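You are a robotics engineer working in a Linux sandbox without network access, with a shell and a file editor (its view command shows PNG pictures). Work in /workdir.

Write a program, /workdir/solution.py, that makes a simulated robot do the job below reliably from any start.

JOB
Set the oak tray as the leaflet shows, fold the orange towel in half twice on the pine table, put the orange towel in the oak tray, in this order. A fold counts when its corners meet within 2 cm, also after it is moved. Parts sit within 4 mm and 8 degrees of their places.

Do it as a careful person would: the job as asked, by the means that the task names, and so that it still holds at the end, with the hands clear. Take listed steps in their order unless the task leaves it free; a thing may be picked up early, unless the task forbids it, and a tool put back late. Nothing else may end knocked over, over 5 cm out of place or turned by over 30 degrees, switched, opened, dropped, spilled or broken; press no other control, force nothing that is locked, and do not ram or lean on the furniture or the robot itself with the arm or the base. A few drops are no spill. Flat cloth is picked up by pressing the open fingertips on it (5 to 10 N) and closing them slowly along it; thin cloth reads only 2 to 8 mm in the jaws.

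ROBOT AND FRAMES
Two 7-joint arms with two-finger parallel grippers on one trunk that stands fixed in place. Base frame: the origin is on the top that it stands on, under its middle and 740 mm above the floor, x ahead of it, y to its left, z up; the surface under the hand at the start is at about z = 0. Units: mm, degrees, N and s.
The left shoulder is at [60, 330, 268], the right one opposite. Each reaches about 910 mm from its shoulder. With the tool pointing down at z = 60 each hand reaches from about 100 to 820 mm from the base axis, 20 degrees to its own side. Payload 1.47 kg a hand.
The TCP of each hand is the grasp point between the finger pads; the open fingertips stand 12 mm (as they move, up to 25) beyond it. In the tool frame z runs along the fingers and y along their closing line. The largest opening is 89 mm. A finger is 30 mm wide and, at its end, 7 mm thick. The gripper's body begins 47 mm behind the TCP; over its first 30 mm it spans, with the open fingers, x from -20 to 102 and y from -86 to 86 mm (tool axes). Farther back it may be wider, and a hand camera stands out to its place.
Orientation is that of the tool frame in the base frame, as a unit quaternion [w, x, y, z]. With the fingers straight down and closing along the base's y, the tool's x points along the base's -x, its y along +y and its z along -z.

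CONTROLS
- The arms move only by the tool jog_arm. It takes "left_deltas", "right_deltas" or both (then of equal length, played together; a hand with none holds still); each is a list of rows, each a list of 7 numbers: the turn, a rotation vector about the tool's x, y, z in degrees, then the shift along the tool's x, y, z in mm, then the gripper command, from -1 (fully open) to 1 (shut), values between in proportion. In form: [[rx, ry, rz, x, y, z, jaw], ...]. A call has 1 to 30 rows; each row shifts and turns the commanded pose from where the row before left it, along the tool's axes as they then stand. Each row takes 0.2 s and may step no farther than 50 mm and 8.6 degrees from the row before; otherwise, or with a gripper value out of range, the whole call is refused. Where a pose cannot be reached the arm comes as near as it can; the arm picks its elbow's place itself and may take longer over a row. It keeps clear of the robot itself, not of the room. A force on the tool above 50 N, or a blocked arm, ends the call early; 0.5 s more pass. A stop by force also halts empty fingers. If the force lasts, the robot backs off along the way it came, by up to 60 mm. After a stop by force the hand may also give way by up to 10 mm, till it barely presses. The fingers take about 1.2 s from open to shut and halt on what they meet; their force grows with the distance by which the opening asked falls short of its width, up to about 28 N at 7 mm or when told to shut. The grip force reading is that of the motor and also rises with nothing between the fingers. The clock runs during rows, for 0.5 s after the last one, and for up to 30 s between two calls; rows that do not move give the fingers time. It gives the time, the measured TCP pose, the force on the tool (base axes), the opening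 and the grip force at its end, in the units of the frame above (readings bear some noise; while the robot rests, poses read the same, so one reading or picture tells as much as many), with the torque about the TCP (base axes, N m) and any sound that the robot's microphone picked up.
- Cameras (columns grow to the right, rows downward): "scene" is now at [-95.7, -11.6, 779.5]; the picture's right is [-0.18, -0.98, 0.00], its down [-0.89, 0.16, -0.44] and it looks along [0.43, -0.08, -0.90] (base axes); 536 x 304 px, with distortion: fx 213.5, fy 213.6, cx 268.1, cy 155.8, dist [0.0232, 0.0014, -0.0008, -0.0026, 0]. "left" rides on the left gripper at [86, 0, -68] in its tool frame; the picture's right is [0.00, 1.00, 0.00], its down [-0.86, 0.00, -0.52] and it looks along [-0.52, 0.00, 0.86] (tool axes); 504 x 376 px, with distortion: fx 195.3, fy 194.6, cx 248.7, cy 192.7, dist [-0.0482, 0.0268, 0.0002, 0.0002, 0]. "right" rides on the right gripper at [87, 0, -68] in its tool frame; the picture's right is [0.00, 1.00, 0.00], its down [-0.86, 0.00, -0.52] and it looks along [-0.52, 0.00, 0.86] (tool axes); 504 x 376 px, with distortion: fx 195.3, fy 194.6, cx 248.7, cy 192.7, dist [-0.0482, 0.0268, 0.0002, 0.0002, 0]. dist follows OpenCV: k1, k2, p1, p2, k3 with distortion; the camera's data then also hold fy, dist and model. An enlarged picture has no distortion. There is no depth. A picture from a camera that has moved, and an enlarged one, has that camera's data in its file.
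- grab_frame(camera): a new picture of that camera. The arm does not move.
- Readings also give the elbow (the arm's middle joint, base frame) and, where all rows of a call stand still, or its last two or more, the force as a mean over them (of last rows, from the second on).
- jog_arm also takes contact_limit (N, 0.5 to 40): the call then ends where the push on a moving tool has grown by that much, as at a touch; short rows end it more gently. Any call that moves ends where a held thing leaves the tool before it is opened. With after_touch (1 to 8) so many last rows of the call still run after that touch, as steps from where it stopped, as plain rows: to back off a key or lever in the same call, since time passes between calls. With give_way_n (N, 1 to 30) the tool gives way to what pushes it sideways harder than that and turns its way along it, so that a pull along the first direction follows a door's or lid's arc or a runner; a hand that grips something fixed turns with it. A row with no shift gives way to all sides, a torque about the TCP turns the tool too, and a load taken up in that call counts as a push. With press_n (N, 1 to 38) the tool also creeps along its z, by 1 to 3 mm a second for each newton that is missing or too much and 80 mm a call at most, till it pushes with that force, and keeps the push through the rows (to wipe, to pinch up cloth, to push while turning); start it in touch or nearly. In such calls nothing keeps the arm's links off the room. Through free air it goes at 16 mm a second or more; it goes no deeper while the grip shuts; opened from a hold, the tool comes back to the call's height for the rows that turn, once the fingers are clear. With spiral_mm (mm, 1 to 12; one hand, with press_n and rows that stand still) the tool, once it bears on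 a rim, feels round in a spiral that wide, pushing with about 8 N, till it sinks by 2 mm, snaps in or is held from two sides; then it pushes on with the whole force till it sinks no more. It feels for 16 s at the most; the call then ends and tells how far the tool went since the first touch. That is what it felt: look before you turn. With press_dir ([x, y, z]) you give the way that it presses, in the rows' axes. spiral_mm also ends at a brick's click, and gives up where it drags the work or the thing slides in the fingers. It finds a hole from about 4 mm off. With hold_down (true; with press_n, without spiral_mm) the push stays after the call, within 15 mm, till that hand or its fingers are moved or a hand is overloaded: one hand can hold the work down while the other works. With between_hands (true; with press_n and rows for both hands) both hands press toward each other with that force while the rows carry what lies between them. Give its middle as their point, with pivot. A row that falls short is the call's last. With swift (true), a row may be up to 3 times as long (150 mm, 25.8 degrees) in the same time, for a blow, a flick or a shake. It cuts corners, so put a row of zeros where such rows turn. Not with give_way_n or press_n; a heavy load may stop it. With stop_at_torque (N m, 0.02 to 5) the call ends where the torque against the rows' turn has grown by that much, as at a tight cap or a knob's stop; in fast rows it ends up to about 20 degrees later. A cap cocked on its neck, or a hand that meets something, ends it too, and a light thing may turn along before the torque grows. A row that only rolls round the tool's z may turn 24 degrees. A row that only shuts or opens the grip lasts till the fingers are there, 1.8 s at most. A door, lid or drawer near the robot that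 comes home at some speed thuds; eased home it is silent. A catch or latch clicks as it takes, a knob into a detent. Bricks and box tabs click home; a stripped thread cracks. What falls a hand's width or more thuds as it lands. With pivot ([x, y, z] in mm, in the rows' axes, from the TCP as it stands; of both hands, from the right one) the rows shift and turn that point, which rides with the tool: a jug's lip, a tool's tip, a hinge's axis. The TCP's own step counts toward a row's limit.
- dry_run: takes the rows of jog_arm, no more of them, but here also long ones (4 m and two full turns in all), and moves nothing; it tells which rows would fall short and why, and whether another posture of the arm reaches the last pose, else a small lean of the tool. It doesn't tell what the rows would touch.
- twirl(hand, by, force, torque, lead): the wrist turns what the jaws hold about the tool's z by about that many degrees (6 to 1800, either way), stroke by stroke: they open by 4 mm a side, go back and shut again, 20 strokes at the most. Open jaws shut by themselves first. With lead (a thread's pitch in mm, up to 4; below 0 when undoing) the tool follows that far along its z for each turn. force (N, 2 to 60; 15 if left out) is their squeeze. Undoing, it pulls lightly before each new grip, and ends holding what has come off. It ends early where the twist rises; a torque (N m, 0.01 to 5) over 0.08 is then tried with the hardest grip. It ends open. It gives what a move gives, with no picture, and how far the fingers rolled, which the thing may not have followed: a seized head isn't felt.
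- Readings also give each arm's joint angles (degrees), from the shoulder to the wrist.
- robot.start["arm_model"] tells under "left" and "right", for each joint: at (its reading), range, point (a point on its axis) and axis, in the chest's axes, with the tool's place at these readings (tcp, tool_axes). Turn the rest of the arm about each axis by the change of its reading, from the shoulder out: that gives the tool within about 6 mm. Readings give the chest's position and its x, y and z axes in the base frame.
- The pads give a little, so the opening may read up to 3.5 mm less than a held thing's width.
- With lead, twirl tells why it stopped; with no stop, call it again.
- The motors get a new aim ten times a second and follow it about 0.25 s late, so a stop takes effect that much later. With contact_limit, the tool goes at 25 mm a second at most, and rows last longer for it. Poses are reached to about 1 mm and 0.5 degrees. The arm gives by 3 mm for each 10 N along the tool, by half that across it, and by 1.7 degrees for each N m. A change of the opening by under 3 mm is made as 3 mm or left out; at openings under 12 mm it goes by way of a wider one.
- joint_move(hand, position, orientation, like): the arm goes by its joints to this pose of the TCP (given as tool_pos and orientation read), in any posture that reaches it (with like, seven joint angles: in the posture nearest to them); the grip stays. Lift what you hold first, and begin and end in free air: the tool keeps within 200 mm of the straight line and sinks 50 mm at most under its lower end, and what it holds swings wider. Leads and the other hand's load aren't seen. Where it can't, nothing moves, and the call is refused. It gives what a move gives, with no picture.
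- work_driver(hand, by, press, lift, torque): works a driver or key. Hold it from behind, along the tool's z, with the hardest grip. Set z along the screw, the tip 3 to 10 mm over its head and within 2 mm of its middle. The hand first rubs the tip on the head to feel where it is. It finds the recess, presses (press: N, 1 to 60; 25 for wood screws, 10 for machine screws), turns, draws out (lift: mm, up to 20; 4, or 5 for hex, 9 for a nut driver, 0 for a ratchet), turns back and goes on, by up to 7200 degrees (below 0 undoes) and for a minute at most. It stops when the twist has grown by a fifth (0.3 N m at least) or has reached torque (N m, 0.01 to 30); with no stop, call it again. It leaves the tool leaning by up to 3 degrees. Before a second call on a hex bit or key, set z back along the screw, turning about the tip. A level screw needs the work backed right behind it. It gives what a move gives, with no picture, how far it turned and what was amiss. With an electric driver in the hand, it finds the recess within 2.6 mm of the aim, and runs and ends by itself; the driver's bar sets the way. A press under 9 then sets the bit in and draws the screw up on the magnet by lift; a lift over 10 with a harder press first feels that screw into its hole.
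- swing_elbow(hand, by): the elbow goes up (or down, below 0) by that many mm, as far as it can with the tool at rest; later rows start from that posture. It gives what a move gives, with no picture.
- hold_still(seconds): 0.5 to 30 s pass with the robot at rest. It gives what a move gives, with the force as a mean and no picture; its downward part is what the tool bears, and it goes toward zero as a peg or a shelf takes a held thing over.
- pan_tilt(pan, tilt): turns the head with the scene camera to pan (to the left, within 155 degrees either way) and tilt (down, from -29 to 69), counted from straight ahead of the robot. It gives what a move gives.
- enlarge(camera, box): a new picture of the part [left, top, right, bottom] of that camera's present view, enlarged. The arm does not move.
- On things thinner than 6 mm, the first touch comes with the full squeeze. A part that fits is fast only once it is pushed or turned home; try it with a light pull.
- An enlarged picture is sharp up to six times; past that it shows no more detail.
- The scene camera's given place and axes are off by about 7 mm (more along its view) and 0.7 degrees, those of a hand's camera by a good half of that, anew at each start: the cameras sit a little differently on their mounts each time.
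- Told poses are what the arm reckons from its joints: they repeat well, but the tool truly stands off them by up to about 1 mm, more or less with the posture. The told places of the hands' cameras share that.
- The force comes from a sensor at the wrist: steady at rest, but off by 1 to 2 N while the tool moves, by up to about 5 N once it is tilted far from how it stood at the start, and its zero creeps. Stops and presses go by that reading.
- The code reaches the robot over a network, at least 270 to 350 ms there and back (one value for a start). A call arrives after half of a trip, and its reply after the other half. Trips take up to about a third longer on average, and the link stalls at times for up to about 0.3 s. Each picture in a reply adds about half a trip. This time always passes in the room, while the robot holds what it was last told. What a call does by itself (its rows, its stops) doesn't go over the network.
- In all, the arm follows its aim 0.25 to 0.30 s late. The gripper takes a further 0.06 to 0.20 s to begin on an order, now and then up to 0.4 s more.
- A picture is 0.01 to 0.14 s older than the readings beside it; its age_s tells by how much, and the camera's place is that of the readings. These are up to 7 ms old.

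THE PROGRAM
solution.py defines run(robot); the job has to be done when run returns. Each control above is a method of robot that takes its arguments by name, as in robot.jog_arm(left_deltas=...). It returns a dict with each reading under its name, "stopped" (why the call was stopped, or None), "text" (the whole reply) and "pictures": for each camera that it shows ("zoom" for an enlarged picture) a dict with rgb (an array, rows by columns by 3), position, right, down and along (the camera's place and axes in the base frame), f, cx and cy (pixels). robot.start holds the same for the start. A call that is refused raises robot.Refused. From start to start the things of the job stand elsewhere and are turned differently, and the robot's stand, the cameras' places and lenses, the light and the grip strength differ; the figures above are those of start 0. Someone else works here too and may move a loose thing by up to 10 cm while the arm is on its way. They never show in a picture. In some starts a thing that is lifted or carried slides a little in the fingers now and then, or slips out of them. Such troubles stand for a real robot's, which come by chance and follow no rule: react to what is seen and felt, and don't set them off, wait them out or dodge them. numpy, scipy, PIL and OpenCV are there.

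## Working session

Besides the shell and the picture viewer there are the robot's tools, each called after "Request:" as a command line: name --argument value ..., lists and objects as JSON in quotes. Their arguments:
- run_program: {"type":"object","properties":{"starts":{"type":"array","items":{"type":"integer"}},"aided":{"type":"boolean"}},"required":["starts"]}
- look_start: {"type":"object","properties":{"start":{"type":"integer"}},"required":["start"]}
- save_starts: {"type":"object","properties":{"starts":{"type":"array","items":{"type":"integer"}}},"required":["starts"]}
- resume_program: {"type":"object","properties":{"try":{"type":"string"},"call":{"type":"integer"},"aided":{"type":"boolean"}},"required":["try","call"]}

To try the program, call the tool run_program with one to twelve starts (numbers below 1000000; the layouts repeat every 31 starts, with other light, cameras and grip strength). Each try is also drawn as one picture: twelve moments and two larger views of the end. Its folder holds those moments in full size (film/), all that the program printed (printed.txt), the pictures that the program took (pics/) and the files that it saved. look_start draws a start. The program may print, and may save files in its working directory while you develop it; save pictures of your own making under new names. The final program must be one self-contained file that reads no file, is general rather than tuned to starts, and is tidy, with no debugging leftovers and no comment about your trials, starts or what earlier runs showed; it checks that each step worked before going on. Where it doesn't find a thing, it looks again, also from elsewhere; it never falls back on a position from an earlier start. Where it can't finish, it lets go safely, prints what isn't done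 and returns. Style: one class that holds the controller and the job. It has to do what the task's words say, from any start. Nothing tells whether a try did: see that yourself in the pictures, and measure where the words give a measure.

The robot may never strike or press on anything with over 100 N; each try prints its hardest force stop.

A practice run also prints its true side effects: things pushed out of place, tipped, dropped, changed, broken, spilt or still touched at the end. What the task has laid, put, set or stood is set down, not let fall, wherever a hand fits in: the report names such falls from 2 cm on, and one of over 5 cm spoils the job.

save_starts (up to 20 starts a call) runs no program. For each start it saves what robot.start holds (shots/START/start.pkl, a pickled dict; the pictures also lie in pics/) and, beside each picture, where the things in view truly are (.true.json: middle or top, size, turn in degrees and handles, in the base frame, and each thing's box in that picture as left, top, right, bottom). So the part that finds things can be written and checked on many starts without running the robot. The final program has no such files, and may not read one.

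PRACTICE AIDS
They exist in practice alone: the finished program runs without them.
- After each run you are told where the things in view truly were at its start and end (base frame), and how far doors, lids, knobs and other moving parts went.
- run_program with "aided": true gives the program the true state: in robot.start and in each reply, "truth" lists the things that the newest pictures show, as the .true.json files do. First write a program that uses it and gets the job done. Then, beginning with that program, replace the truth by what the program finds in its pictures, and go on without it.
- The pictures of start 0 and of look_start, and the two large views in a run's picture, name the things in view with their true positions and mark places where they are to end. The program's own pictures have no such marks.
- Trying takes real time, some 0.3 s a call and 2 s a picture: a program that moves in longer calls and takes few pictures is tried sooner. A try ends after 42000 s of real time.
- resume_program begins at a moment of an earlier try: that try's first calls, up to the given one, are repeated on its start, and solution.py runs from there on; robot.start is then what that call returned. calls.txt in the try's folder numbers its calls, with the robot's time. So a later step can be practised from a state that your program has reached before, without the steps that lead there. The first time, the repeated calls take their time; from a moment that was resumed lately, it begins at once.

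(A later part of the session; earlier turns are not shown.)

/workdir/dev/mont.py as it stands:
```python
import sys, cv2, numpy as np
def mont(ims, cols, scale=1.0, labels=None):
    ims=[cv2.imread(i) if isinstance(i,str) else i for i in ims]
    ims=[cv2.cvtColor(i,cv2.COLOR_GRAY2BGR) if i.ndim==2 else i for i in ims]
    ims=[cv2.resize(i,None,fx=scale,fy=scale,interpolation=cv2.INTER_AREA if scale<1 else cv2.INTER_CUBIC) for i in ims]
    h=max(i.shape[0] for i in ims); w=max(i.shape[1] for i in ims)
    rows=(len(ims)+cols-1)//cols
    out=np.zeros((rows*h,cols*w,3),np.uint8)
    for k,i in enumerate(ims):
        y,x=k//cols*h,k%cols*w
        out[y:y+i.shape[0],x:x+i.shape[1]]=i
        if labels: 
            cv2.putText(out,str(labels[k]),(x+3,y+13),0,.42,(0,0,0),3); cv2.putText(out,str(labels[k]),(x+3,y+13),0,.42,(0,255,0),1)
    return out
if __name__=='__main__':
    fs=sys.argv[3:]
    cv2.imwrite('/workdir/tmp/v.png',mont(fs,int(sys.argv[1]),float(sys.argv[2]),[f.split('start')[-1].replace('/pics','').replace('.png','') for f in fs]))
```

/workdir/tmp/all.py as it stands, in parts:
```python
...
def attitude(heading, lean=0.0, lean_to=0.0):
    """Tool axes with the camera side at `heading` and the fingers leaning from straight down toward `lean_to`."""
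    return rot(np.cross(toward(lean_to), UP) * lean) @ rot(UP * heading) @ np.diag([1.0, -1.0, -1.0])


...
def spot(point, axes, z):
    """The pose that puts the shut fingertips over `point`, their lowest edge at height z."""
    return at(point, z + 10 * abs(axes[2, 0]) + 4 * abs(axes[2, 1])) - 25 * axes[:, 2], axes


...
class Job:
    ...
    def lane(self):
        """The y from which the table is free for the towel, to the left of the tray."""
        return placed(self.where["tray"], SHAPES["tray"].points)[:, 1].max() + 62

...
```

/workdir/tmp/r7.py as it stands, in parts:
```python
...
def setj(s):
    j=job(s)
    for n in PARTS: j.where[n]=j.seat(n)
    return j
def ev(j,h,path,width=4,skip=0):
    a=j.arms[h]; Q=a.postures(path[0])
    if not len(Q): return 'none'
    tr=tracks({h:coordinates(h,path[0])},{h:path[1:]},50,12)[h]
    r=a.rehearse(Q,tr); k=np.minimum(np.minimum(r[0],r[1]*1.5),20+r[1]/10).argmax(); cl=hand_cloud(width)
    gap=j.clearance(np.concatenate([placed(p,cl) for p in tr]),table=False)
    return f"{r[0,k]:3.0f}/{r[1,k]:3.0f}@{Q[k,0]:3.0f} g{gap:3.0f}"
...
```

```bash
cd /workdir && cat src/1_vision.py
```

```text
# ---------------------------------------------------------------- the things of the job

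class Shape:
    """A rigid thing: convex pieces, its colour as a streak in chroma, the ways it can lie, and rims of hollows."""

    def __init__(self, pieces, colour, stances, rims=(), round_=False, hollow=True):
        self.pieces, self.points = pieces, np.concatenate(pieces)
        self.colour, self.rims, self.round = colour, rims, round_
        self.stances, self.hollow = stances, hollow

    def rest_height(self, axes):
        return -(self.points @ axes[2]).min()

    def distance(self, pose, points):
        """How far points are from the thing's bounding cylinder or box; below zero inside."""
        low, high = self.points.min(0), self.points.max(0)
        local = within(pose, points) - (low + high) / 2
        beyond = abs(local) - (high - low) / 2
        if self.round:
            beyond = np.stack([norm(local[..., :2]) - high[0], beyond[..., 2]], -1)
        return norm(np.maximum(beyond, 0)) + np.minimum(beyond.max(-1), 0)

    def outline(self, pose, eye, count):
        """Points on the visible edges, their outward normals across the line of sight, and which are rims."""
        look = unit(pose[0] - eye)
        across = np.linalg.svd(look[None])[2][1:]

        def flat(points):
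            return np.float32((points - eye) @ across.T / ((points - eye) @ look)[:, None])

        pieces = [placed(pose, piece) for piece in self.pieces]
        hulls = [piece[cv2.convexHull(flat(piece), returnPoints=False)[:, 0]] for piece in pieces]
        loops = hulls + [placed(pose, rim) for rim in self.rims if look @ pose[1][:, 2] < -0.2]
        lengths = [norm(np.roll(loop, 1, 0) - loop).sum() for loop in loops]
        found = []
        for i, loop in enumerate(loops):
            points, tangents = along_loop(loop, max(8, round(count * lengths[i] / sum(lengths))))
            normals = unit(np.cross(tangents, points - eye))
            normals *= np.sign((normals * (points - points.mean(0))).sum())
            for point, normal, q in zip(points, normals, flat(points).tolist()):
                if i >= len(hulls) or all(cv2.pointPolygonTest(flat(h), q, False) < 0 for h in hulls if h is not loop):
                    found.append((point, normal, i >= len(hulls)))
        return [np.array(column) for column in zip(*found)]


def stack(*rings):
    return np.concatenate([ring(*r) for r in rings])


def box(*spans):
    return np.array(list(itertools.product(*spans)), float)


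def turned(step, span=360, tipped=(0, 0, 0)):
    return [rot(UP * yaw) @ rot(tipped) for yaw in range(0, span, step)]


def bottle(colour):
    body, cap = stack((-36, 13), (-34, 14.5), (16.5, 14.5), (22, 9.5)), stack((23, 11.2), (34.5, 11.2), (36, 9.5))
    return Shape([body, cap], colour, turned(360) + turned(20, tipped=90 * LEFT), round_=True)


WELLS = {"yellow": (92, 107, 15.7), "pink": (92, 68, 15.7), "teal": (92, 29, 15.7), "crock": (92, -20, 24),
         "dish": (92, -92.5, 28, 39, 0.1)}
TRAY_FLOOR, WELL_TOP, TRAY_RIM, BAY_MIDDLE = 6, 18, 24, (-37, 0, 0)
WHITE = [(-0.01, -0.02), (0.05, 0.08), 0.05]
SHAPES = {
    "yellow": bottle([(0.03, 0.5), (0.2, 1.0), 0.06]),
    "pink": bottle([(0.12, -0.02), (0.42, 0.06), 0.07]),
    "teal": bottle([(-0.3, 0.02), (-0.7, 0.05), 0.09]),
    "crock": Shape([stack((-23, 21), (-13, 22.5), (12, 22.5), (23, 20))], [(-0.15, -0.18), (0.25, -0.4), 0.09],
                   turned(360) + turned(30, tipped=90 * LEFT), [ring(22, 15.5)], round_=True),
    "cork": Shape([stack((-2.5, 19), (8, 19), (10.5, 17)), stack((-10.5, 14), (-2.5, 15))],
                  [(0.15, 0.38), (0.35, 0.66), 0.05], turned(360), [ring(9, 18.2)], round_=True, hollow=False),
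    "dish": Shape([stack((-12, 25.5, 36, 7.5), (11, 27, 38, 8), (12, 26, 37, 7))], WHITE, turned(12, 180),
                  [ring(12, 23, 34, 3)]),
    "soap": Shape([stack((-11, 14, 25, 3), (-6, 17, 28, 6.5), (6, 17, 28, 6.5), (11, 14, 25, 3))],
                  [(-0.03, 0.3), (-0.06, 0.7), 0.05], turned(15, 180) + turned(15, 180, 90 * LEFT)),
    "tray": Shape([box((-135, 53), (-140, 140), (0, TRAY_RIM)), box((53, 135), (-140, 140), (0, WELL_TOP))],
                  [(0.18, 0.33), (0.36, 0.52), 0.07], turned(3),
                  [ring(WELL_TOP, *well[2:]) + at(well, 0) for well in WELLS.values()]
                  + [np.array([(x, y * side, z) for side in (1, -1)
                               for x, y, z in ((53, 131, WELL_TOP), (53, 131, TRAY_RIM), (-126, 131, TRAY_RIM))[::side]])]),
    "board": Shape([box((-42.5, 42.5), (-220, 220), (0, 8))], [(0.22, 0.2), (0.42, 0.42), 0.05], turned(2, 180)),
    "leaflet": Shape([np.r_[box([94], (-210, 210), [2]), box([-51], (-210, 210), [265])]], WHITE,
                     [rot(UP * yaw) for yaw in range(-12, 13, 2)]),
}
PITCH = 4
GRID = np.stack(np.meshgrid(np.arange(100, 780, PITCH), np.arange(-660, 600, PITCH), 0.0, indexing="ij"), -1)[:, :, 0]
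PARTS = ("yellow", "pink", "teal", "crock", "cork", "dish", "soap")
BRIGHT_PARTS = ("yellow", "pink", "teal", "crock", "soap")


# ---------------------------------------------------------------- vision

class View:
    """A picture with its camera, corrected by the camera's offset on its mount."""

    def __init__(self, picture, mount, hidden=()):
        self.told = np.array(picture["position"]), np.c_[picture["right"], picture["down"], picture["along"]]
        self.focal = np.array([picture["f"], picture.get("fy", picture["f"])])
        self.middle = np.array([picture["cx"], picture["cy"]])
        self.dist = np.array(picture.get("dist", np.zeros(5)), float)
        self.rgb = np.ascontiguousarray(picture["rgb"])
        self.lab = cv2.cvtColor(cv2.GaussianBlur(np.float32(self.rgb) / 255, (0, 0), 0.6), cv2.COLOR_RGB2Lab)
        self.lab[..., 0] *= 0.7
        self.chroma = -np.diff(np.log(np.float32(self.rgb) + 8))
        self.likenesses = {}
        self.remount(mount)
        self.clear = np.ones(self.rgb.shape[:2], np.uint8)
        for piece in hidden:
            self.hide(piece)

    def remount(self, mount):
        self.pose = compose(self.told, (mount[:3], rot(mount[3:])))

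    def hide(self, piece):
        """Marks what a convex piece covers as not seen."""
        piece = piece[within(self.pose, piece)[:, 2] > 5]
        if len(piece) > 2:
            hull = cv2.convexHull(np.int32(self.project(piece)))
            cv2.fillConvexPoly(self.clear, hull, 0)
            cv2.polylines(self.clear, [hull], True, 0, int(self.focal[0] / 20))

    def project(self, points):
        local = within(self.pose, points)
        x, y = np.moveaxis(np.clip(local[..., :2] / np.maximum(local[..., 2:], 1), -2, 2), -1, 0)
        k1, k2, p1, p2, k3 = self.dist
        r2 = x * x + y * y
        gain = 1 + r2 * (k1 + r2 * (k2 + r2 * k3)) + 2 * (p1 * y + p2 * x)
        return np.stack([x * gain + p2 * r2, y * gain + p1 * r2], -1) * self.focal + self.middle

    def sight(self, pixels):
        """Unit lines of sight in the camera's axes."""
        matrix = np.r_[np.c_[np.diag(self.focal), self.middle], [UP]]
        flat = cv2.undistortPoints(np.float64(pixels).reshape(-1, 1, 2), matrix, self.dist)[:, 0]
        return unit(np.c_[flat, np.ones(len(flat))])

    def likeness(self, colour):
        key = str(colour)
        if key not in self.likenesses:
            offset, streak = self.chroma - np.float32(colour[0]), np.float32(colour[1]) - np.float32(colour[0])
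            off = norm(offset - np.clip(offset @ streak / (streak @ streak), 0, 1)[..., None] * streak)
            self.likenesses[key] = np.float32(1 / (1 + (off / colour[2] / 1.3) ** 4))
        return self.likenesses[key]

    def redness(self):
        """Red over green, allowing for the way the camera bleaches bright colours."""
        red, green, _ = cv2.split(cv2.GaussianBlur(np.float32(self.rgb), (0, 0), 0.6))
        return np.log((red + 20) / (green + 20)) / (1 - (red / 310) ** 2)


def sample(image, pixels):
    return cv2.remap(image, np.float32(pixels), None, cv2.INTER_LINEAR)


def calibrate(views):
    """The mount offset of a hand camera that makes matched features of its views agree."""
    sift = cv2.SIFT_create(1500, contrastThreshold=0.015, enable_precise_upscale=True)
    features, pairs = [], []
    for view in views:
        keys, codes = sift.detectAndCompute(cv2.cvtColor(view.rgb, cv2.COLOR_RGB2GRAY), view.clear)
        features.append((view.told, view.sight([key.pt for key in keys]), codes))
    for (first, a, a_codes), (second, b, b_codes) in itertools.combinations(features, 2):
        good = [m for m, n in cv2.BFMatcher().knnMatch(a_codes, b_codes, k=2) if m.distance < 0.8 * n.distance]
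        if good and norm(first[0] - second[0]) > 40:
            pairs.append((first, second, a[[m.queryIdx for m in good]], b[[m.trainIdx for m in good]]))

    def misses(mount):
        out, turn = [], rot(mount[3:])
        for first, second, a, b in pairs:
            a, b = a @ (first[1] @ turn).T, b @ (second[1] @ turn).T
            base = placed(first, mount[:3]) - placed(second, mount[:3])
            out.append((np.cross(base, a) * b).sum(1) / np.hypot(norm(np.cross(base, a)), norm(np.cross(base, b))))
        return np.concatenate(out) * views[0].focal[0]

    mount = np.zeros(6)
    for gate, scale in ((10, 2), (3, 0.5), (1.2, 0.3)):
        kept = abs(misses(mount)) < gate
        mount = least_squares(lambda m: np.r_[misses(m)[kept], m[:3] / 13, m[3:] / 1.3], mount,
                              loss="cauchy", f_scale=scale).x
    return mount


def agreement(shape, views, pose, shifts, turns, slack, count):
    """How well the shape's edges match the views, from 0 to 1, for each of many small changes of a pose."""
    total, weight = 0, 0
    for view in views:
        points, normals, rim = shape.outline(pose, view.pose[0], count)
        outward = view.project(points + normals) - view.project(points)
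        pixels = view.project(pose[0] + shifts[:, None] + (points - pose[0]) @ turns.transpose(0, 2, 1))
        inner, outer = pixels - max(slack, 2.5) * outward, pixels + max(slack, 2.5) * outward
        step = sample(view.lab, pixels + slack * outward) - sample(view.lab, pixels - slack * outward)
        like = view.likeness(shape.colour)
        inside, outside = sample(like, inner), sample(like, outer)
        contrast = np.where(rim, np.maximum(step[..., 0] * (1 if shape.hollow else -1), 0), norm(step))
        colour = np.where(rim, 0.3 + 0.7 * outside, (0.3 + 0.7 * inside) * (1 - 0.6 * outside))
        seen = sample(view.clear, inner) & sample(view.clear, outer)
        total = total + (seen * colour * contrast / (contrast + 6)).mean(1)
        weight = weight + seen.mean(1)
    return total / np.maximum(weight, (0.7 if shape.points.max() < 50 else 0.3) * min(len(views), 3))


def refine(shape, views, pose, shift, turn, frame=np.eye(3), rounds=12):
    """Anneals a pose within the given spreads along and about the axes of `frame`; gives its score and itself."""
    random, count = np.random.default_rng(0), 90 + 30 * len(shape.rims)
    for scale in np.geomspace(1, 0.1, rounds):
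        steps = random.normal(size=(160, 6)) * scale * np.r_[shift, turn]
        shifts, turns = steps[:, :3] @ frame.T, steps[:, 3:] @ frame.T
        if shape.round:
            turns -= np.outer(turns @ pose[1][:, 2], pose[1][:, 2])
        scores = agreement(shape, views, pose, shifts, rot(turns), max(0.7, scale * max(shift)), count)
        best = np.argsort(-scores)[:8]
        pose = pose[0] + shifts[best].mean(0), rot(turns[best].mean(0)) @ pose[1]
    return agreement(shape, views, pose, np.zeros((1, 3)), np.eye(3)[None], 1.5, count)[0], pose


def settle(name, views, pose, spread):
    """Refines a pose that may be about `spread` mm off; gives its score and itself."""
    shape = SHAPES[name]
    if name not in PARTS:
        return refine(shape, views, pose, [spread, spread, 3 * (name == "tray")], [0, 0, spread / 3])
    lying = abs(pose[1][2, 2]) < 0.5
    level = rot(swing(pose[1][:, 2], at(pose[1][:, 2], 0) if lying else UP)) @ pose[1]
    flat = refine(shape, views, (pose[0], level), [spread] * 3, [0, 0, 2 * spread])
    tilted = refine(shape, views, flat[1], [2] * 3, [8] * 3)
    return tilted if tilted[0] > flat[0] + 0.04 else flat


def colour_vote(colour, views, points):
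    """The share of the views that show the colour at each point."""
    pixels = [view.project(points) for view in views]
    seen = [sample(view.clear, px) for view, px in zip(views, pixels)]
    likes = [sample(view.likeness(colour), px) for view, px in zip(views, pixels)]
    return np.float32((np.array(likes) * seen).sum(0) / (np.sum(seen, 0) + 0.5))


def blur(image, spread):
    return cv2.GaussianBlur(image, (0, 0), spread)


def expanse(colour, views):
    """The spots of the grid in or beside a patch of the colour that is larger than any of the parts."""
    _, labels, stats, _ = cv2.connectedComponentsWithStats(np.uint8(colour_vote(colour, views, GRID + 20 * UP) > 0.45))
    return cv2.dilate(np.uint8((stats[labels, cv2.CC_STAT_AREA] * PITCH ** 2 > 9000) & (labels > 0)), None, iterations=4)


def part_guesses(shape, views):
    """For each way a small part can lie: the height of its middle, and how much each spot looks like a blob of it."""
    votes = {}
    for axes in shape.stances:
        height = round(shape.rest_height(axes) + 5)
        if height not in votes:
            vote = colour_vote(shape.colour, views, GRID + height * UP)
            votes[height] = blur(vote, 2) - 0.7 * blur(vote, 8)
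        yield axes, height, votes[height]


def edge_guesses(shape, views):
    """For each turn of a large thing: how well its low edges line up with those seen, at each spot."""
    points, normals, _ = shape.outline((np.zeros(3), np.eye(3)), 1e4 * UP, 500)
    points, normals = points[points[:, 2] < 30], normals[points[:, 2] < 30]
    edges, seen = 0, 0.5
    for view in views:
        pixels = view.project(GRID + np.median(points[:, 2]) * UP)
        clear = cv2.erode(sample(view.clear, pixels), None)
        dx, dy = np.gradient(sample(blur(view.lab, 1), pixels), axis=(0, 1))
        doubled = ((dx + 1j * dy) ** 2).sum(-1)
        edges, seen = edges + clear * doubled / (abs(doubled) + 6), seen + clear
    for axes in shape.stances:
        template = np.zeros((131, 131), complex)
        cells = np.int32(np.round(points @ axes[:2].T / PITCH)) + 65
        np.add.at(template, tuple(cells.T), (normals @ axes[:2].T @ [1, 1j]) ** 2)
        yield axes, 0, correlate(edges / seen, template, "same").real


def search(name, views, allowed):
    """The best match of a thing among the allowed spots of the grid: its score and pose."""
    shape, small = SHAPES[name], name in PARTS
    too_large = expanse(shape.colour, views) * (name in BRIGHT_PARTS)
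    guesses, found = [], []
    for axes, height, vote in (part_guesses if small else edge_guesses)(shape, views):
        vote = (vote * (1 - 0.7 * too_large))[allowed]
        best = np.argsort(-vote)[:400 if small else 60]
        guesses.append((vote[best[0]], GRID[allowed][best] + height * UP, axes))

    def merit(score, pose):
        afloat = abs(pose[0][2] - shape.rest_height(pose[1]) - 25) > 33
        return score - 0.2 * afloat - 0.2 * too_large.flat[norm(GRID - at(pose[0], 0)).argmin()]

    for _, spots, axes in sorted(guesses, key=lambda guess: -guess[0])[:24]:
        while len(spots):
            near = norm(spots - spots[0]) < 60
            scores = agreement(shape, views, (spots[0], axes), spots[near] - spots[0], np.eye(3)[None], 3,
                               32 if small else 100)
            pose = spots[near][scores.argmax()], axes
            found.append((merit(scores.max(), pose), pose))
            spots = spots[~near]
    shortlist = []
    for _, pose in sorted(found, key=lambda match: -match[0]):
        if len(shortlist) < 6 and sum(norm(pose[0] - listed[0]) < 40 for listed in shortlist) < (2 if small else 3):
            shortlist.append(pose)
    best = max((settle(name, views, pose, 4) for pose in shortlist), key=lambda match: merit(*match))
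    return merit(*best), best[1]


def locate(name, views, expected, allowed):
    """The match of a thing at its expected pose, unless there is a clearly better one nearby."""
    score, pose = settle(name, views, expected, 4)
    if score < 0.55:
        nearby = search(name, views, allowed & (norm(GRID - at(expected[0], 0)) < 110))
        if nearby[0] > score + 0.08 * (score > 0.3):
            return nearby
    return score, pose


def fit_wells(view, pose, wells, height_free):
    """The tray's pose that lays the rims of these wells on the steps in brightness of one view."""
    loops = [along_loop(ring(WELL_TOP, *well[2:]) + at(well, 0), 3 * round(well[2])) for well in wells]
    points, tangents = map(np.concatenate, zip(*loops))
    normals, spread = np.cross(tangents, UP), np.array([3, 3, 3 * height_free, 0.5])
    random, best, middle = np.random.default_rng(0), np.zeros(4), points.mean(0)
    for scale in np.geomspace(1, 0.06, 16):
        trials = best + random.normal(size=(300, 4)) * scale * spread
        sides = [view.project(placed(pose, (points - middle + side * max(0.8, 2 * scale) * normals)
                                     @ rot(np.outer(-trials[:, 3], UP)) + middle + trials[:, None, :3])) for side in (1, -1)]
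        step = sample(view.lab, sides[0])[..., 0] - sample(view.lab, sides[1])[..., 0]
        scores = (sample(view.clear, sides[0]) * sample(view.clear, sides[1]) * step / (abs(step) + 8)).sum(1)
        best = trials[np.argsort(-scores)[:12]].mean(0)
    turn = rot(UP * best[3])
    return compose(pose, (best[:3] + middle - turn @ middle, turn))
```

```bash
cd /workdir && python3 dev/mont.py 4 .8 runs/065_start2/pics/{501_left,526_right,529_right,534_zoom,538_zoom,542_zoom,546_right,548_right}.png; cat runs/071_start2/say.txt | cut -c1-200;  cat runs/068_start2/say.txt | grep -v TOWEL | cut -c1-150; cat runs/066_start2/say.txt | grep -v TOWEL | cut -c1-150
```

```text
#7 outline 527 [395,151] [526,182] 89 tips [[95,0,[97,89]],[96,1,[95,-92]],[97,0,[-1.1,3.9]],[104,2,[-1.7,.69]]]
#7 TOWEL  [[584,377,3],[581,-17,3],[583,-14,17],[585,380,9]] .50 top 29 d [394,14,394,6,391,397]
#7 strip [-2.0,-3.0,-14.0] [-1.0,-3.0,-6.0]
#7 aim -.87
#11 touch l [582.2, 179.1, 31.1] [.30,1.5,7.6]
#12 w 33 2.5
#15 w 16.0 7.2
#18 w 14.7 3.9
#20 w 15.2 5.0
#26 outline 268 [203,140] [631,67] 165 tips [[91,0,[97,85]],[97,2,[216,9.4]],[99,1,[.56,1.3]],[104,2,[124,-130]]]
#26 TOWEL  [[705,-14,13],[704,-21,7],[693,-20,3],[704,-25,19]] .25 top 39 d [9,11,20,12,16,12]
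#26 RESULT fold2 20 13 [[2,-1,-4],[-8,0,-8],[2,-5,8],[4,6,2]] [701,-20,10]
#7 outline 527 [395,151] [526,182] 89 tips [[95,0,[97,89]],[96,1,[95,-92]],[97,0,[-1.1,3.9]],[104,2,[-1.7,.69]]]
#7 strip [-2.0,-3.0,-14.0] [-1.0,-3.0,-6.0]
#7 aim -.87
#11 touch l [581.3, 180.3, 31.7] [-.70,.50,6.9]
#12 w 14.4 4.5
#16 w 13.6 2.2
#22 outline 293 [222,151] [649,61] 160 tips [[90,2,[125,-136]],[104,1,[-10.4,3.1]],[111,0,[211,38]],[118,1,[88,85]]]
#22 RESULT fold2 58 58 [[34,9,-8],[-20,-14,-6],[-8,-1,10],[-6,7,4]] [712,-27,9]
#24 TIGHT right 3.2 ([688,-57,158] y-0 t134)
#25 tip [742,-9.1,.00] [705,-29.0,19.0]
#27 outline 317 [225,172] [655,57] 163 tips [[91,1,[4.3,-2.4]],[99,2,[2.3,1.9]],[100,1,[82,110]],[102,2,[126,-116]]]
#27 tip [746,-23.9,.00] [705,-29.0,19.0]
#29 outline 311 [224,170] [665,56] 161 tips [[89,1,[5.4,-2.4]],[97,1,[72,112]],[99,2,[2.7,1.3]],[104,2,[122,-118]]]
#29 tip [754,-26.9,.00] [713,-31,19.0]
#31 outline 307 [224,167] [671,56] 160 tips [[88,1,[5.2,-2.2]],[101,2,[1.6,.58]],[102,1,[71,110]],[105,2,[128,-112]]]
#31 tip [759,-28.6,.00] [719,-32,19.0]
#33 outline 301 [227,165] [677,56] 158 tips [[82,1,[4.9,-.76]],[97,2,[2.1,2.3]],[101,1,[63,111]],[105,2,[124,-114]]]
#33 tip [765,-28.5,.00] [724,-33,18.0]
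#35 outline 295 [229,162] [682,57] 156 tips [[75,1,[4.2,-1.2]],[100,2,[2.2,1.9]],[104,1,[49,109]],[104,2,[124,-112]]]
#35 tip [768,-29.2,.00] [729,-33,18.0]
#35 RESULT pushed 58 57 [[32,7,-14],[-22,-13,-4],[-6,-1,12],[-4,7,6]] [735,-32,6]
#44 grip [r,5.6,27.7]
#45 RESULT gripped 70 65 [[28,20,0],[-19,-24,-26],[-6,0,21],[-2,4,6]] [731,-22,29]
#46 RESULT hang 258 132 [[-18,41,65],[76,-53,-157],[-39,1,45],[-20,10,47]] [590,-30,255]
#49 RESULT laid 191 189 [[62,14,-2],[-126,-4,-24],[30,-4,25],[34,-4,2]] [609,-294,33]
#57 outline 260 [218,147] [566,-241] 170 tips [[68,1,[16.8,89]],[103,2,[130,-68]],[104,0,[-1.5,-3.8]],[107,1,[-10.0,11.6]]]
#57 RESULT end 193 193 [[64,16,-1],[-129,4,-1],[32,-14,3],[34,-7,-2]] [612,-303,10]
#7 outline 527 [395,151] [526,182] 89 tips [[95,0,[97,89]],[96,1,[95,-92]],[97,0,[-1.1,3.9]],[104,2,[-1.7,.69]]]
#11 touch l [582.0, 178.9, 32.5] [-1.1,2.0,6.5]
#12 grip [l,9.9,27.4]
#21 outline 273 [199,146] [619,82] 172 tips [[92,0,[96,89]],[103,2,[137,-128]],[103,3,[-2.8,2.3]],[108,0,[217,40]]]
#21 RESULT fold2 18 11 [[-1,-3,-2],[-5,-2,-8],[3,-2,8],[2,7,2]] [703,3,11]
#21 tip [707,4.6,.00]
#25 TIGHT left 4.5 ([638,61,200] y67 t180)
#29 outline 278 [201,146] [647,82] 174 tips [[90,0,[97,89]],[101,2,[149,-115]],[106,3,[-1.8,4.2]],[109,0,[215,48]]]
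#29 RESULT pushed 18 11 [[0,-3,-2],[-5,-2,-8],[3,-2,8],[2,7,2]] [734,6,11]
#29 tip [739,8.3,.00]
#34 TIGHT left 2.6 ([638,61,200] y67 t180)
#38 outline 225 [165,145] [678,82] 178 tips [[98,2,[119,-100]],[100,2,[4.9,7.0]],[102,0,[80,105]],[106,2,[198,19.7]]]
#38 RESULT pushed 32 28 [[0,-3,-3],[-16,-1,-7],[12,-3,10],[4,7,0]] [765,11,-22]
#39 tip [757,11.9,.00]
#39 TIGHT right .08 ([763,-6.7,108] y-0 t134)
#40 gap 2.2
#44 grip [r,10.4,25.3]
#45 RESULT gripped 72 41 [[-3,14,5],[-20,-12,-36],[21,-12,24],[3,12,7]] [769,26,4]
#47 RESULT hang 277 83 [[-16,-3,48],[50,26,-184],[-18,-21,82],[-16,-2,54]] [593,54,265]
#55 RESULT laid 207 207 [[25,-19,-4],[-112,82,-6],[53,-43,14],[33,-21,-3]] [639,-272,31]
#63 outline 255 [208,147] [587,-261] 5.2 tips [[80,2,[-3.4,-5.5]],[89,2,[-94,-20.8]],[96,1,[84,65]],[98,2,[12.0,47]]]
#63 RESULT end 209 209 [[34,-19,-4],[-120,90,10],[44,-39,0],[42,-33,-6]] [647,-280,15]
```

View /workdir/tmp/v.png

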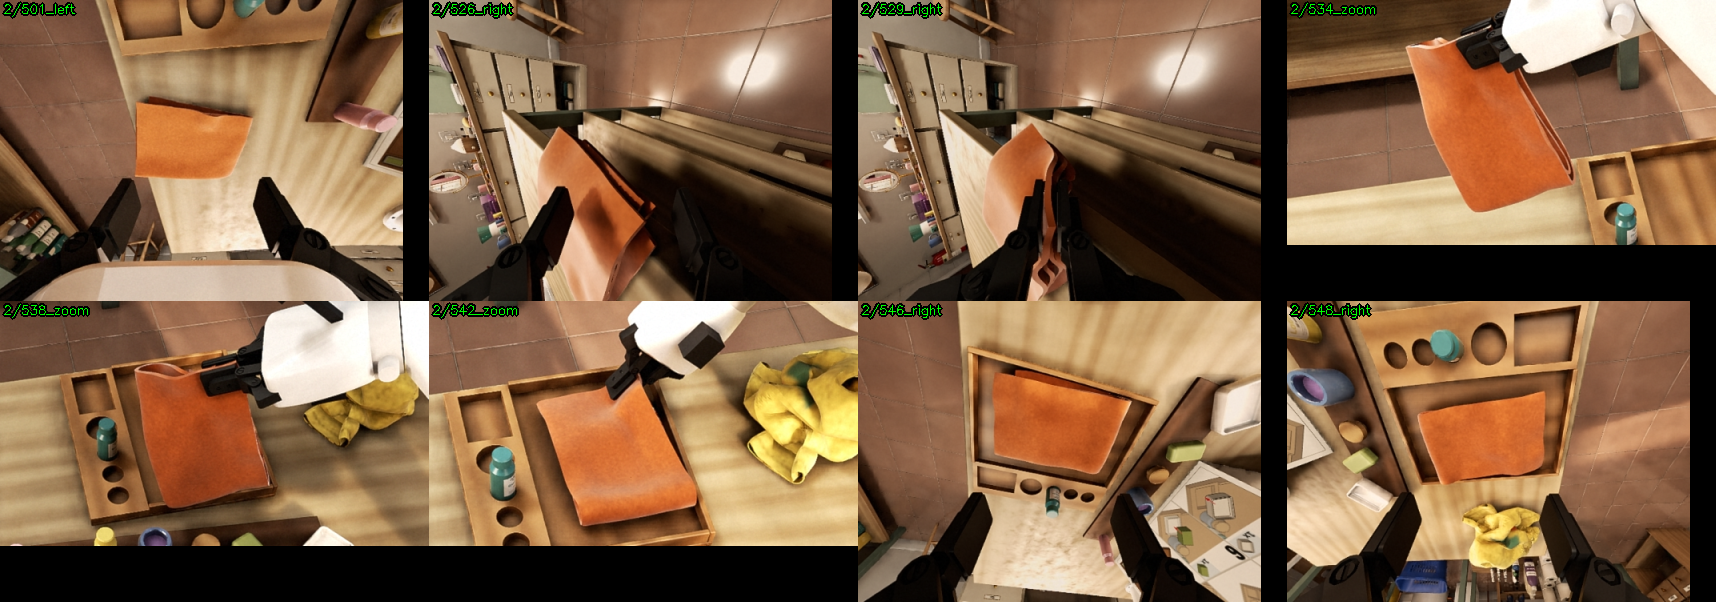

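```bash
cd /workdir && cat tmp/r7.py; echo ----; cat tmp/r33.py; cat dev/data.py; cat dev/mont.py; cat dev/ed.py; cat dev/tr.sh
```

```text
from lay import *
def setj(s):
    j=job(s)
    for n in PARTS: j.where[n]=j.seat(n)
    return j
def ev(j,h,path,width=4,skip=0):
    a=j.arms[h]; Q=a.postures(path[0])
    if not len(Q): return 'none'
    tr=tracks({h:coordinates(h,path[0])},{h:path[1:]},50,12)[h]
    r=a.rehearse(Q,tr); k=np.minimum(np.minimum(r[0],r[1]*1.5),20+r[1]/10).argmax(); cl=hand_cloud(width)
    gap=j.clearance(np.concatenate([placed(p,cl) for p in tr]),table=False)
    return f"{r[0,k]:3.0f}/{r[1,k]:3.0f}@{Q[k,0]:3.0f} g{gap:3.0f}"
if __name__=='__main__':
  for s in (26,2,7,21,5,18,17):
    j=setj(s); y=j.lane(); tail=np.array([525,y+60,150]); out=[]
    for lean,to,e in ((50,30,15),(50,40,15),(55,36,15),(45,36,15)):
        path=[(tail-130*SIDEWAYS[:,2],SIDEWAYS),(tail,SIDEWAYS)]+[spot([x,y],attitude(70,l,to),z) for x,z,l in ((470,330,30),(420,262,25),(600,205,40),(700,110,lean-5),(715,25,lean-5))]
        path+=[spot([x,y],attitude(45,l,to),z) for x,z,l in ((640,330,lean-5),(748,300,lean),(748,50,lean),(680,20,lean-8),(450,10,e))]
        out.append(ev(j,'right',path))
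    print(s,int(y),*out,sep=' | ')
----
from r7 import *
V=dict(x=765,e=32,z=-6,w=76,G=(0,45,8),Y=35)
s=open('dev/m_x.py').read(); exec(s[s.index('def draw2'):s.index('@guarded')])
R=Run('064_start2'); j=job_at(R,40); print(j.joints('right'),j.pose('right')[0],j.where['leaflet'][0])
way,carry,lay=ways(j,np.array([765,20,0])); a=j.arms['right']
print(ev(j,'right',way),ev(j,'right',way+carry),j.plan('right',way+carry))
Q=a.postures(way[0]); r=a.rehearse(Q,tracks({'right':coordinates('right',way[0])},{'right':way[1:]+carry},50,12)['right'])
print(np.c_[Q,r.T,j.transit('right',np.linspace(j.joints('right'),Q,5),way[0],150)][Q[:,0]>125].astype(int))
import sys, glob, json, os
sys.path.insert(0,'/workdir/dev')
import numpy as np, cv2
from mont import mont
def load(f):
    d=json.load(open(f[:-4]+'.json'))
    d={k:(np.array(v,float) if isinstance(v,list) else v) for k,v in d.items()}
    d['rgb']=np.ascontiguousarray(cv2.imread(f)[:,:,::-1]); d['file']=f
    return d
def pics(run,cam='*'): return [load(f) for f in sorted(glob.glob(f'{run}/pics/*_{cam}.png'))]
def log(run): return [json.loads(l) for l in open(run+'/log.jsonl')]
def start_truth(n):
    T={}
    for c in ('scene','left','right'):
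        for t in json.load(open(f'/workdir/shots/{n%31}/pics/000_{c}.true.json'))['things']:
            T[t['name']+('T' if 'top' in t else '')]=t
    return T
import sys, cv2, numpy as np
def mont(ims, cols, scale=1.0, labels=None):
    ims=[cv2.imread(i) if isinstance(i,str) else i for i in ims]
    ims=[cv2.cvtColor(i,cv2.COLOR_GRAY2BGR) if i.ndim==2 else i for i in ims]
    ims=[cv2.resize(i,None,fx=scale,fy=scale,interpolation=cv2.INTER_AREA if scale<1 else cv2.INTER_CUBIC) for i in ims]
    h=max(i.shape[0] for i in ims); w=max(i.shape[1] for i in ims)
    rows=(len(ims)+cols-1)//cols
    out=np.zeros((rows*h,cols*w,3),np.uint8)
    for k,i in enumerate(ims):
        y,x=k//cols*h,k%cols*w
        out[y:y+i.shape[0],x:x+i.shape[1]]=i
        if labels: 
            cv2.putText(out,str(labels[k]),(x+3,y+13),0,.42,(0,0,0),3); cv2.putText(out,str(labels[k]),(x+3,y+13),0,.42,(0,255,0),1)
    return out
if __name__=='__main__':
    fs=sys.argv[3:]
    cv2.imwrite('/workdir/tmp/v.png',mont(fs,int(sys.argv[1]),float(sys.argv[2]),[f.split('start')[-1].replace('/pics','').replace('.png','') for f in fs]))
def sub(f,a,b):
    s=open(f).read(); assert s.count(a)==1,(f,a,s.count(a)); open(f,'w').write(s.replace(a,b))
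#!/bin/bash
# tr.sh RUN : the notable lines of a tray run
for d in /workdir/runs/$1_start*; do echo "== ${d##*/} $(tail -1 $d/say.txt | cut -c1-60)"; python3 - $d <<'P'
import sys,re
for l in open(sys.argv[1]+'/say.txt'):
    m=re.match(r'#(\d+) (search|refine) (\w+) (\S+).*err \[(\S+)\]',l); keep=True
    if m:
        e=max(abs(float(x)) for x in m[5].split(',')); keep=e>(8 if int(m[1])<25 else 3 if m[2]=='search' else 6) or int(m[1])>24 and float(m[4])<(.4 if m[2]=='search' else .33)
    elif re.search(r'calib|^#\d+ tray|seated \w+ True|choose|grip \[|touch|SAVED',l): keep=False
    elif 'vote' in l: keep=float(l.split()[2])<.15
    elif 'seated' in l:
        keep=max(abs(float(x)) for x in re.search(r'\(\[(\S+)\]',l)[1].split(',')[:2])<25
    if keep: print(l.rstrip()[:150])
P
done
```

```bash
cd /workdir && cat tmp/lay.py; cat > tmp/r40.py <<'E'
from r7 import *
L=sorted((int(setj(s).lane()),s) for s in range(31)); print(L)
for s in (26,2,7,5,18,17):
    j=setj(s); y=j.lane()+15
    for hd in (90,45):
      out=[]
      for x,lean,to in ((752,47,33),(765,47,33),(765,55,30),(778,55,30),(778,62,28),(790,62,28)):
        path=[spot([a,y],attitude(hd,l,to),z) for a,z,l in ((560,90,10),(650,190,lean-8),(x-2,170,lean),(x,50,lean),(690,24,lean-8),(480,10,22))]
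        out.append(ev(j,'right',path))
      print(s,int(y),hd,*out,sep=' | ')
E
python3 tmp/r40.py
```

```text
import sys; sys.path.insert(0,'/workdir/dev')
from lib import *
def layout(s):
    T={}
    for f in glob.glob(f'/workdir/shots/{s}/**/*.true.json',recursive=True):
        d=json.load(open(f)); d=d if isinstance(d,list) else d.get('things',d)
        for t in d:
            if 'top' not in t: T[t['name']]=t
    return T
def job(s):
    T=layout(s); F=Fake(); F.start=pickle.load(open(f'/workdir/shots/{s}/start.pkl','rb')); j=Job(F)
    for n,full in NAMES.items():
        t=T.get(full)
        if t: j.where[n]=(np.array(t['centre'])*[1,1,n in PARTS],rot(UP*(t['yaw']-90*(n in('board','leaflet')))))
    sheet = [(94 - z * 145 / 265, y, z) for z, count in ((265, 22), (200, 8), (130, 8), (60, 8)) for y in np.linspace(-210, 210, count)]
    for a in j.arms.values(): a.leaflet=placed(j.where['leaflet'],sheet)
    j.T=T; return j
if __name__=='__main__':
    for s in range(17,31):
        j=job(s); w=j.where
        print(s,'lane',int(j.lane()),*[(n[:3],*w[n][0][:2].astype(int).tolist(),int(bearing(w[n][1][:,0]))) for n in ('leaflet','board','tray') if n in w],'towel',np.int32(j.T['orange towel']['centre'][:2]))
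    print(list(j.T))
[(-73, 26), (-55, 16), (-46, 0), (-46, 23), (-43, 3), (-28, 9), (-16, 2), (-12, 13), (-9, 10), (0, 15), (3, 1), (4, 30), (12, 7), (12, 11), (13, 25), (17, 28), (18, 4), (21, 20), (39, 6), (39, 14), (40, 21), (40, 24), (40, 29), (41, 22), (47, 27), (50, 12), (55, 5), (59, 8), (65, 19), (70, 18), (79, 17)]
26 | -58 | 90 |  52/ 31@143 g 42 |  52/ 29@143 g 42 |  37/ 27@143 g 31 |  35/ 26@143 g 31 |  24/ 22@144 g 23 |  33/ 15@146 g 23
26 | -58 | 45 |  52/ 31@143 g 39 |  52/ 29@143 g 39 |  39/ 27@143 g 36 |  36/ 26@143 g 36 |  26/ 22@144 g 26 |  23/ 20@144 g 26
2 | -1 | 90 |  23/ 22@153 g 35 |  22/ 22@153 g 35 |  22/ 21@154 g 26 |  22/ 21@154 g 26 |  22/ 21@154 g 14 |  21/ 20@154 g 14
2 | -1 | 45 |  23/ 22@153 g 29 |  22/ 22@153 g 29 |  22/ 21@154 g 27 |  22/ 21@154 g 27 |  22/ 21@154 g 22 |  21/ 20@154 g 22
7 | 27 | 90 |  30/ 16@159 g 40 |  30/ 16@159 g 40 |  30/ 16@159 g 29 |  30/ 16@159 g 29 |  22/ 16@159 g 21 |  22/ 16@159 g 21
7 | 27 | 45 |  30/ 16@159 g 35 |  30/ 16@159 g 35 |  30/ 16@159 g 35 |  30/ 16@159 g 35 |  25/ 16@159 g 27 |  22/ 16@159 g 27
5 | 70 | 90 |  59/  8@167 g 37 |  59/  8@167 g 37 |  42/  8@167 g 27 |  39/  8@167 g 27 |  27/  7@168 g 17 |  24/  7@168 g 17
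5 | 70 | 45 |  59/  8@167 g 33 |  59/  8@167 g 33 |  44/  8@167 g 30 |  41/  8@167 g 30 |  29/  7@168 g 23 |  26/  7@168 g 23
18 | 85 | 90 |  53/  5@170 g 42 |  53/  5@170 g 42 |  44/  5@170 g 33 |  41/  5@170 g 33 |  27/  4@171 g 25 |  24/  4@171 g 25
18 | 85 | 45 |  53/  5@170 g 37 |  53/  5@170 g 37 |  46/  5@170 g 37 |  43/  5@170 g 37 |  30/  4@171 g 32 |  27/  4@171 g 32
17 | 94 | 90 |  65/  3@172 g 37 |  62/  3@172 g 37 |  44/  3@172 g 26 |  41/  3@172 g 26 |  28/  3@172 g 19 |  25/  3@172 g 19
17 | 94 | 45 |  66/  3@172 g 33 |  64/  3@172 g 33 |  46/  3@172 g 30 |  43/  3@172 g 30 |  30/  3@172 g 23 |  27/  3@172 g 23
```

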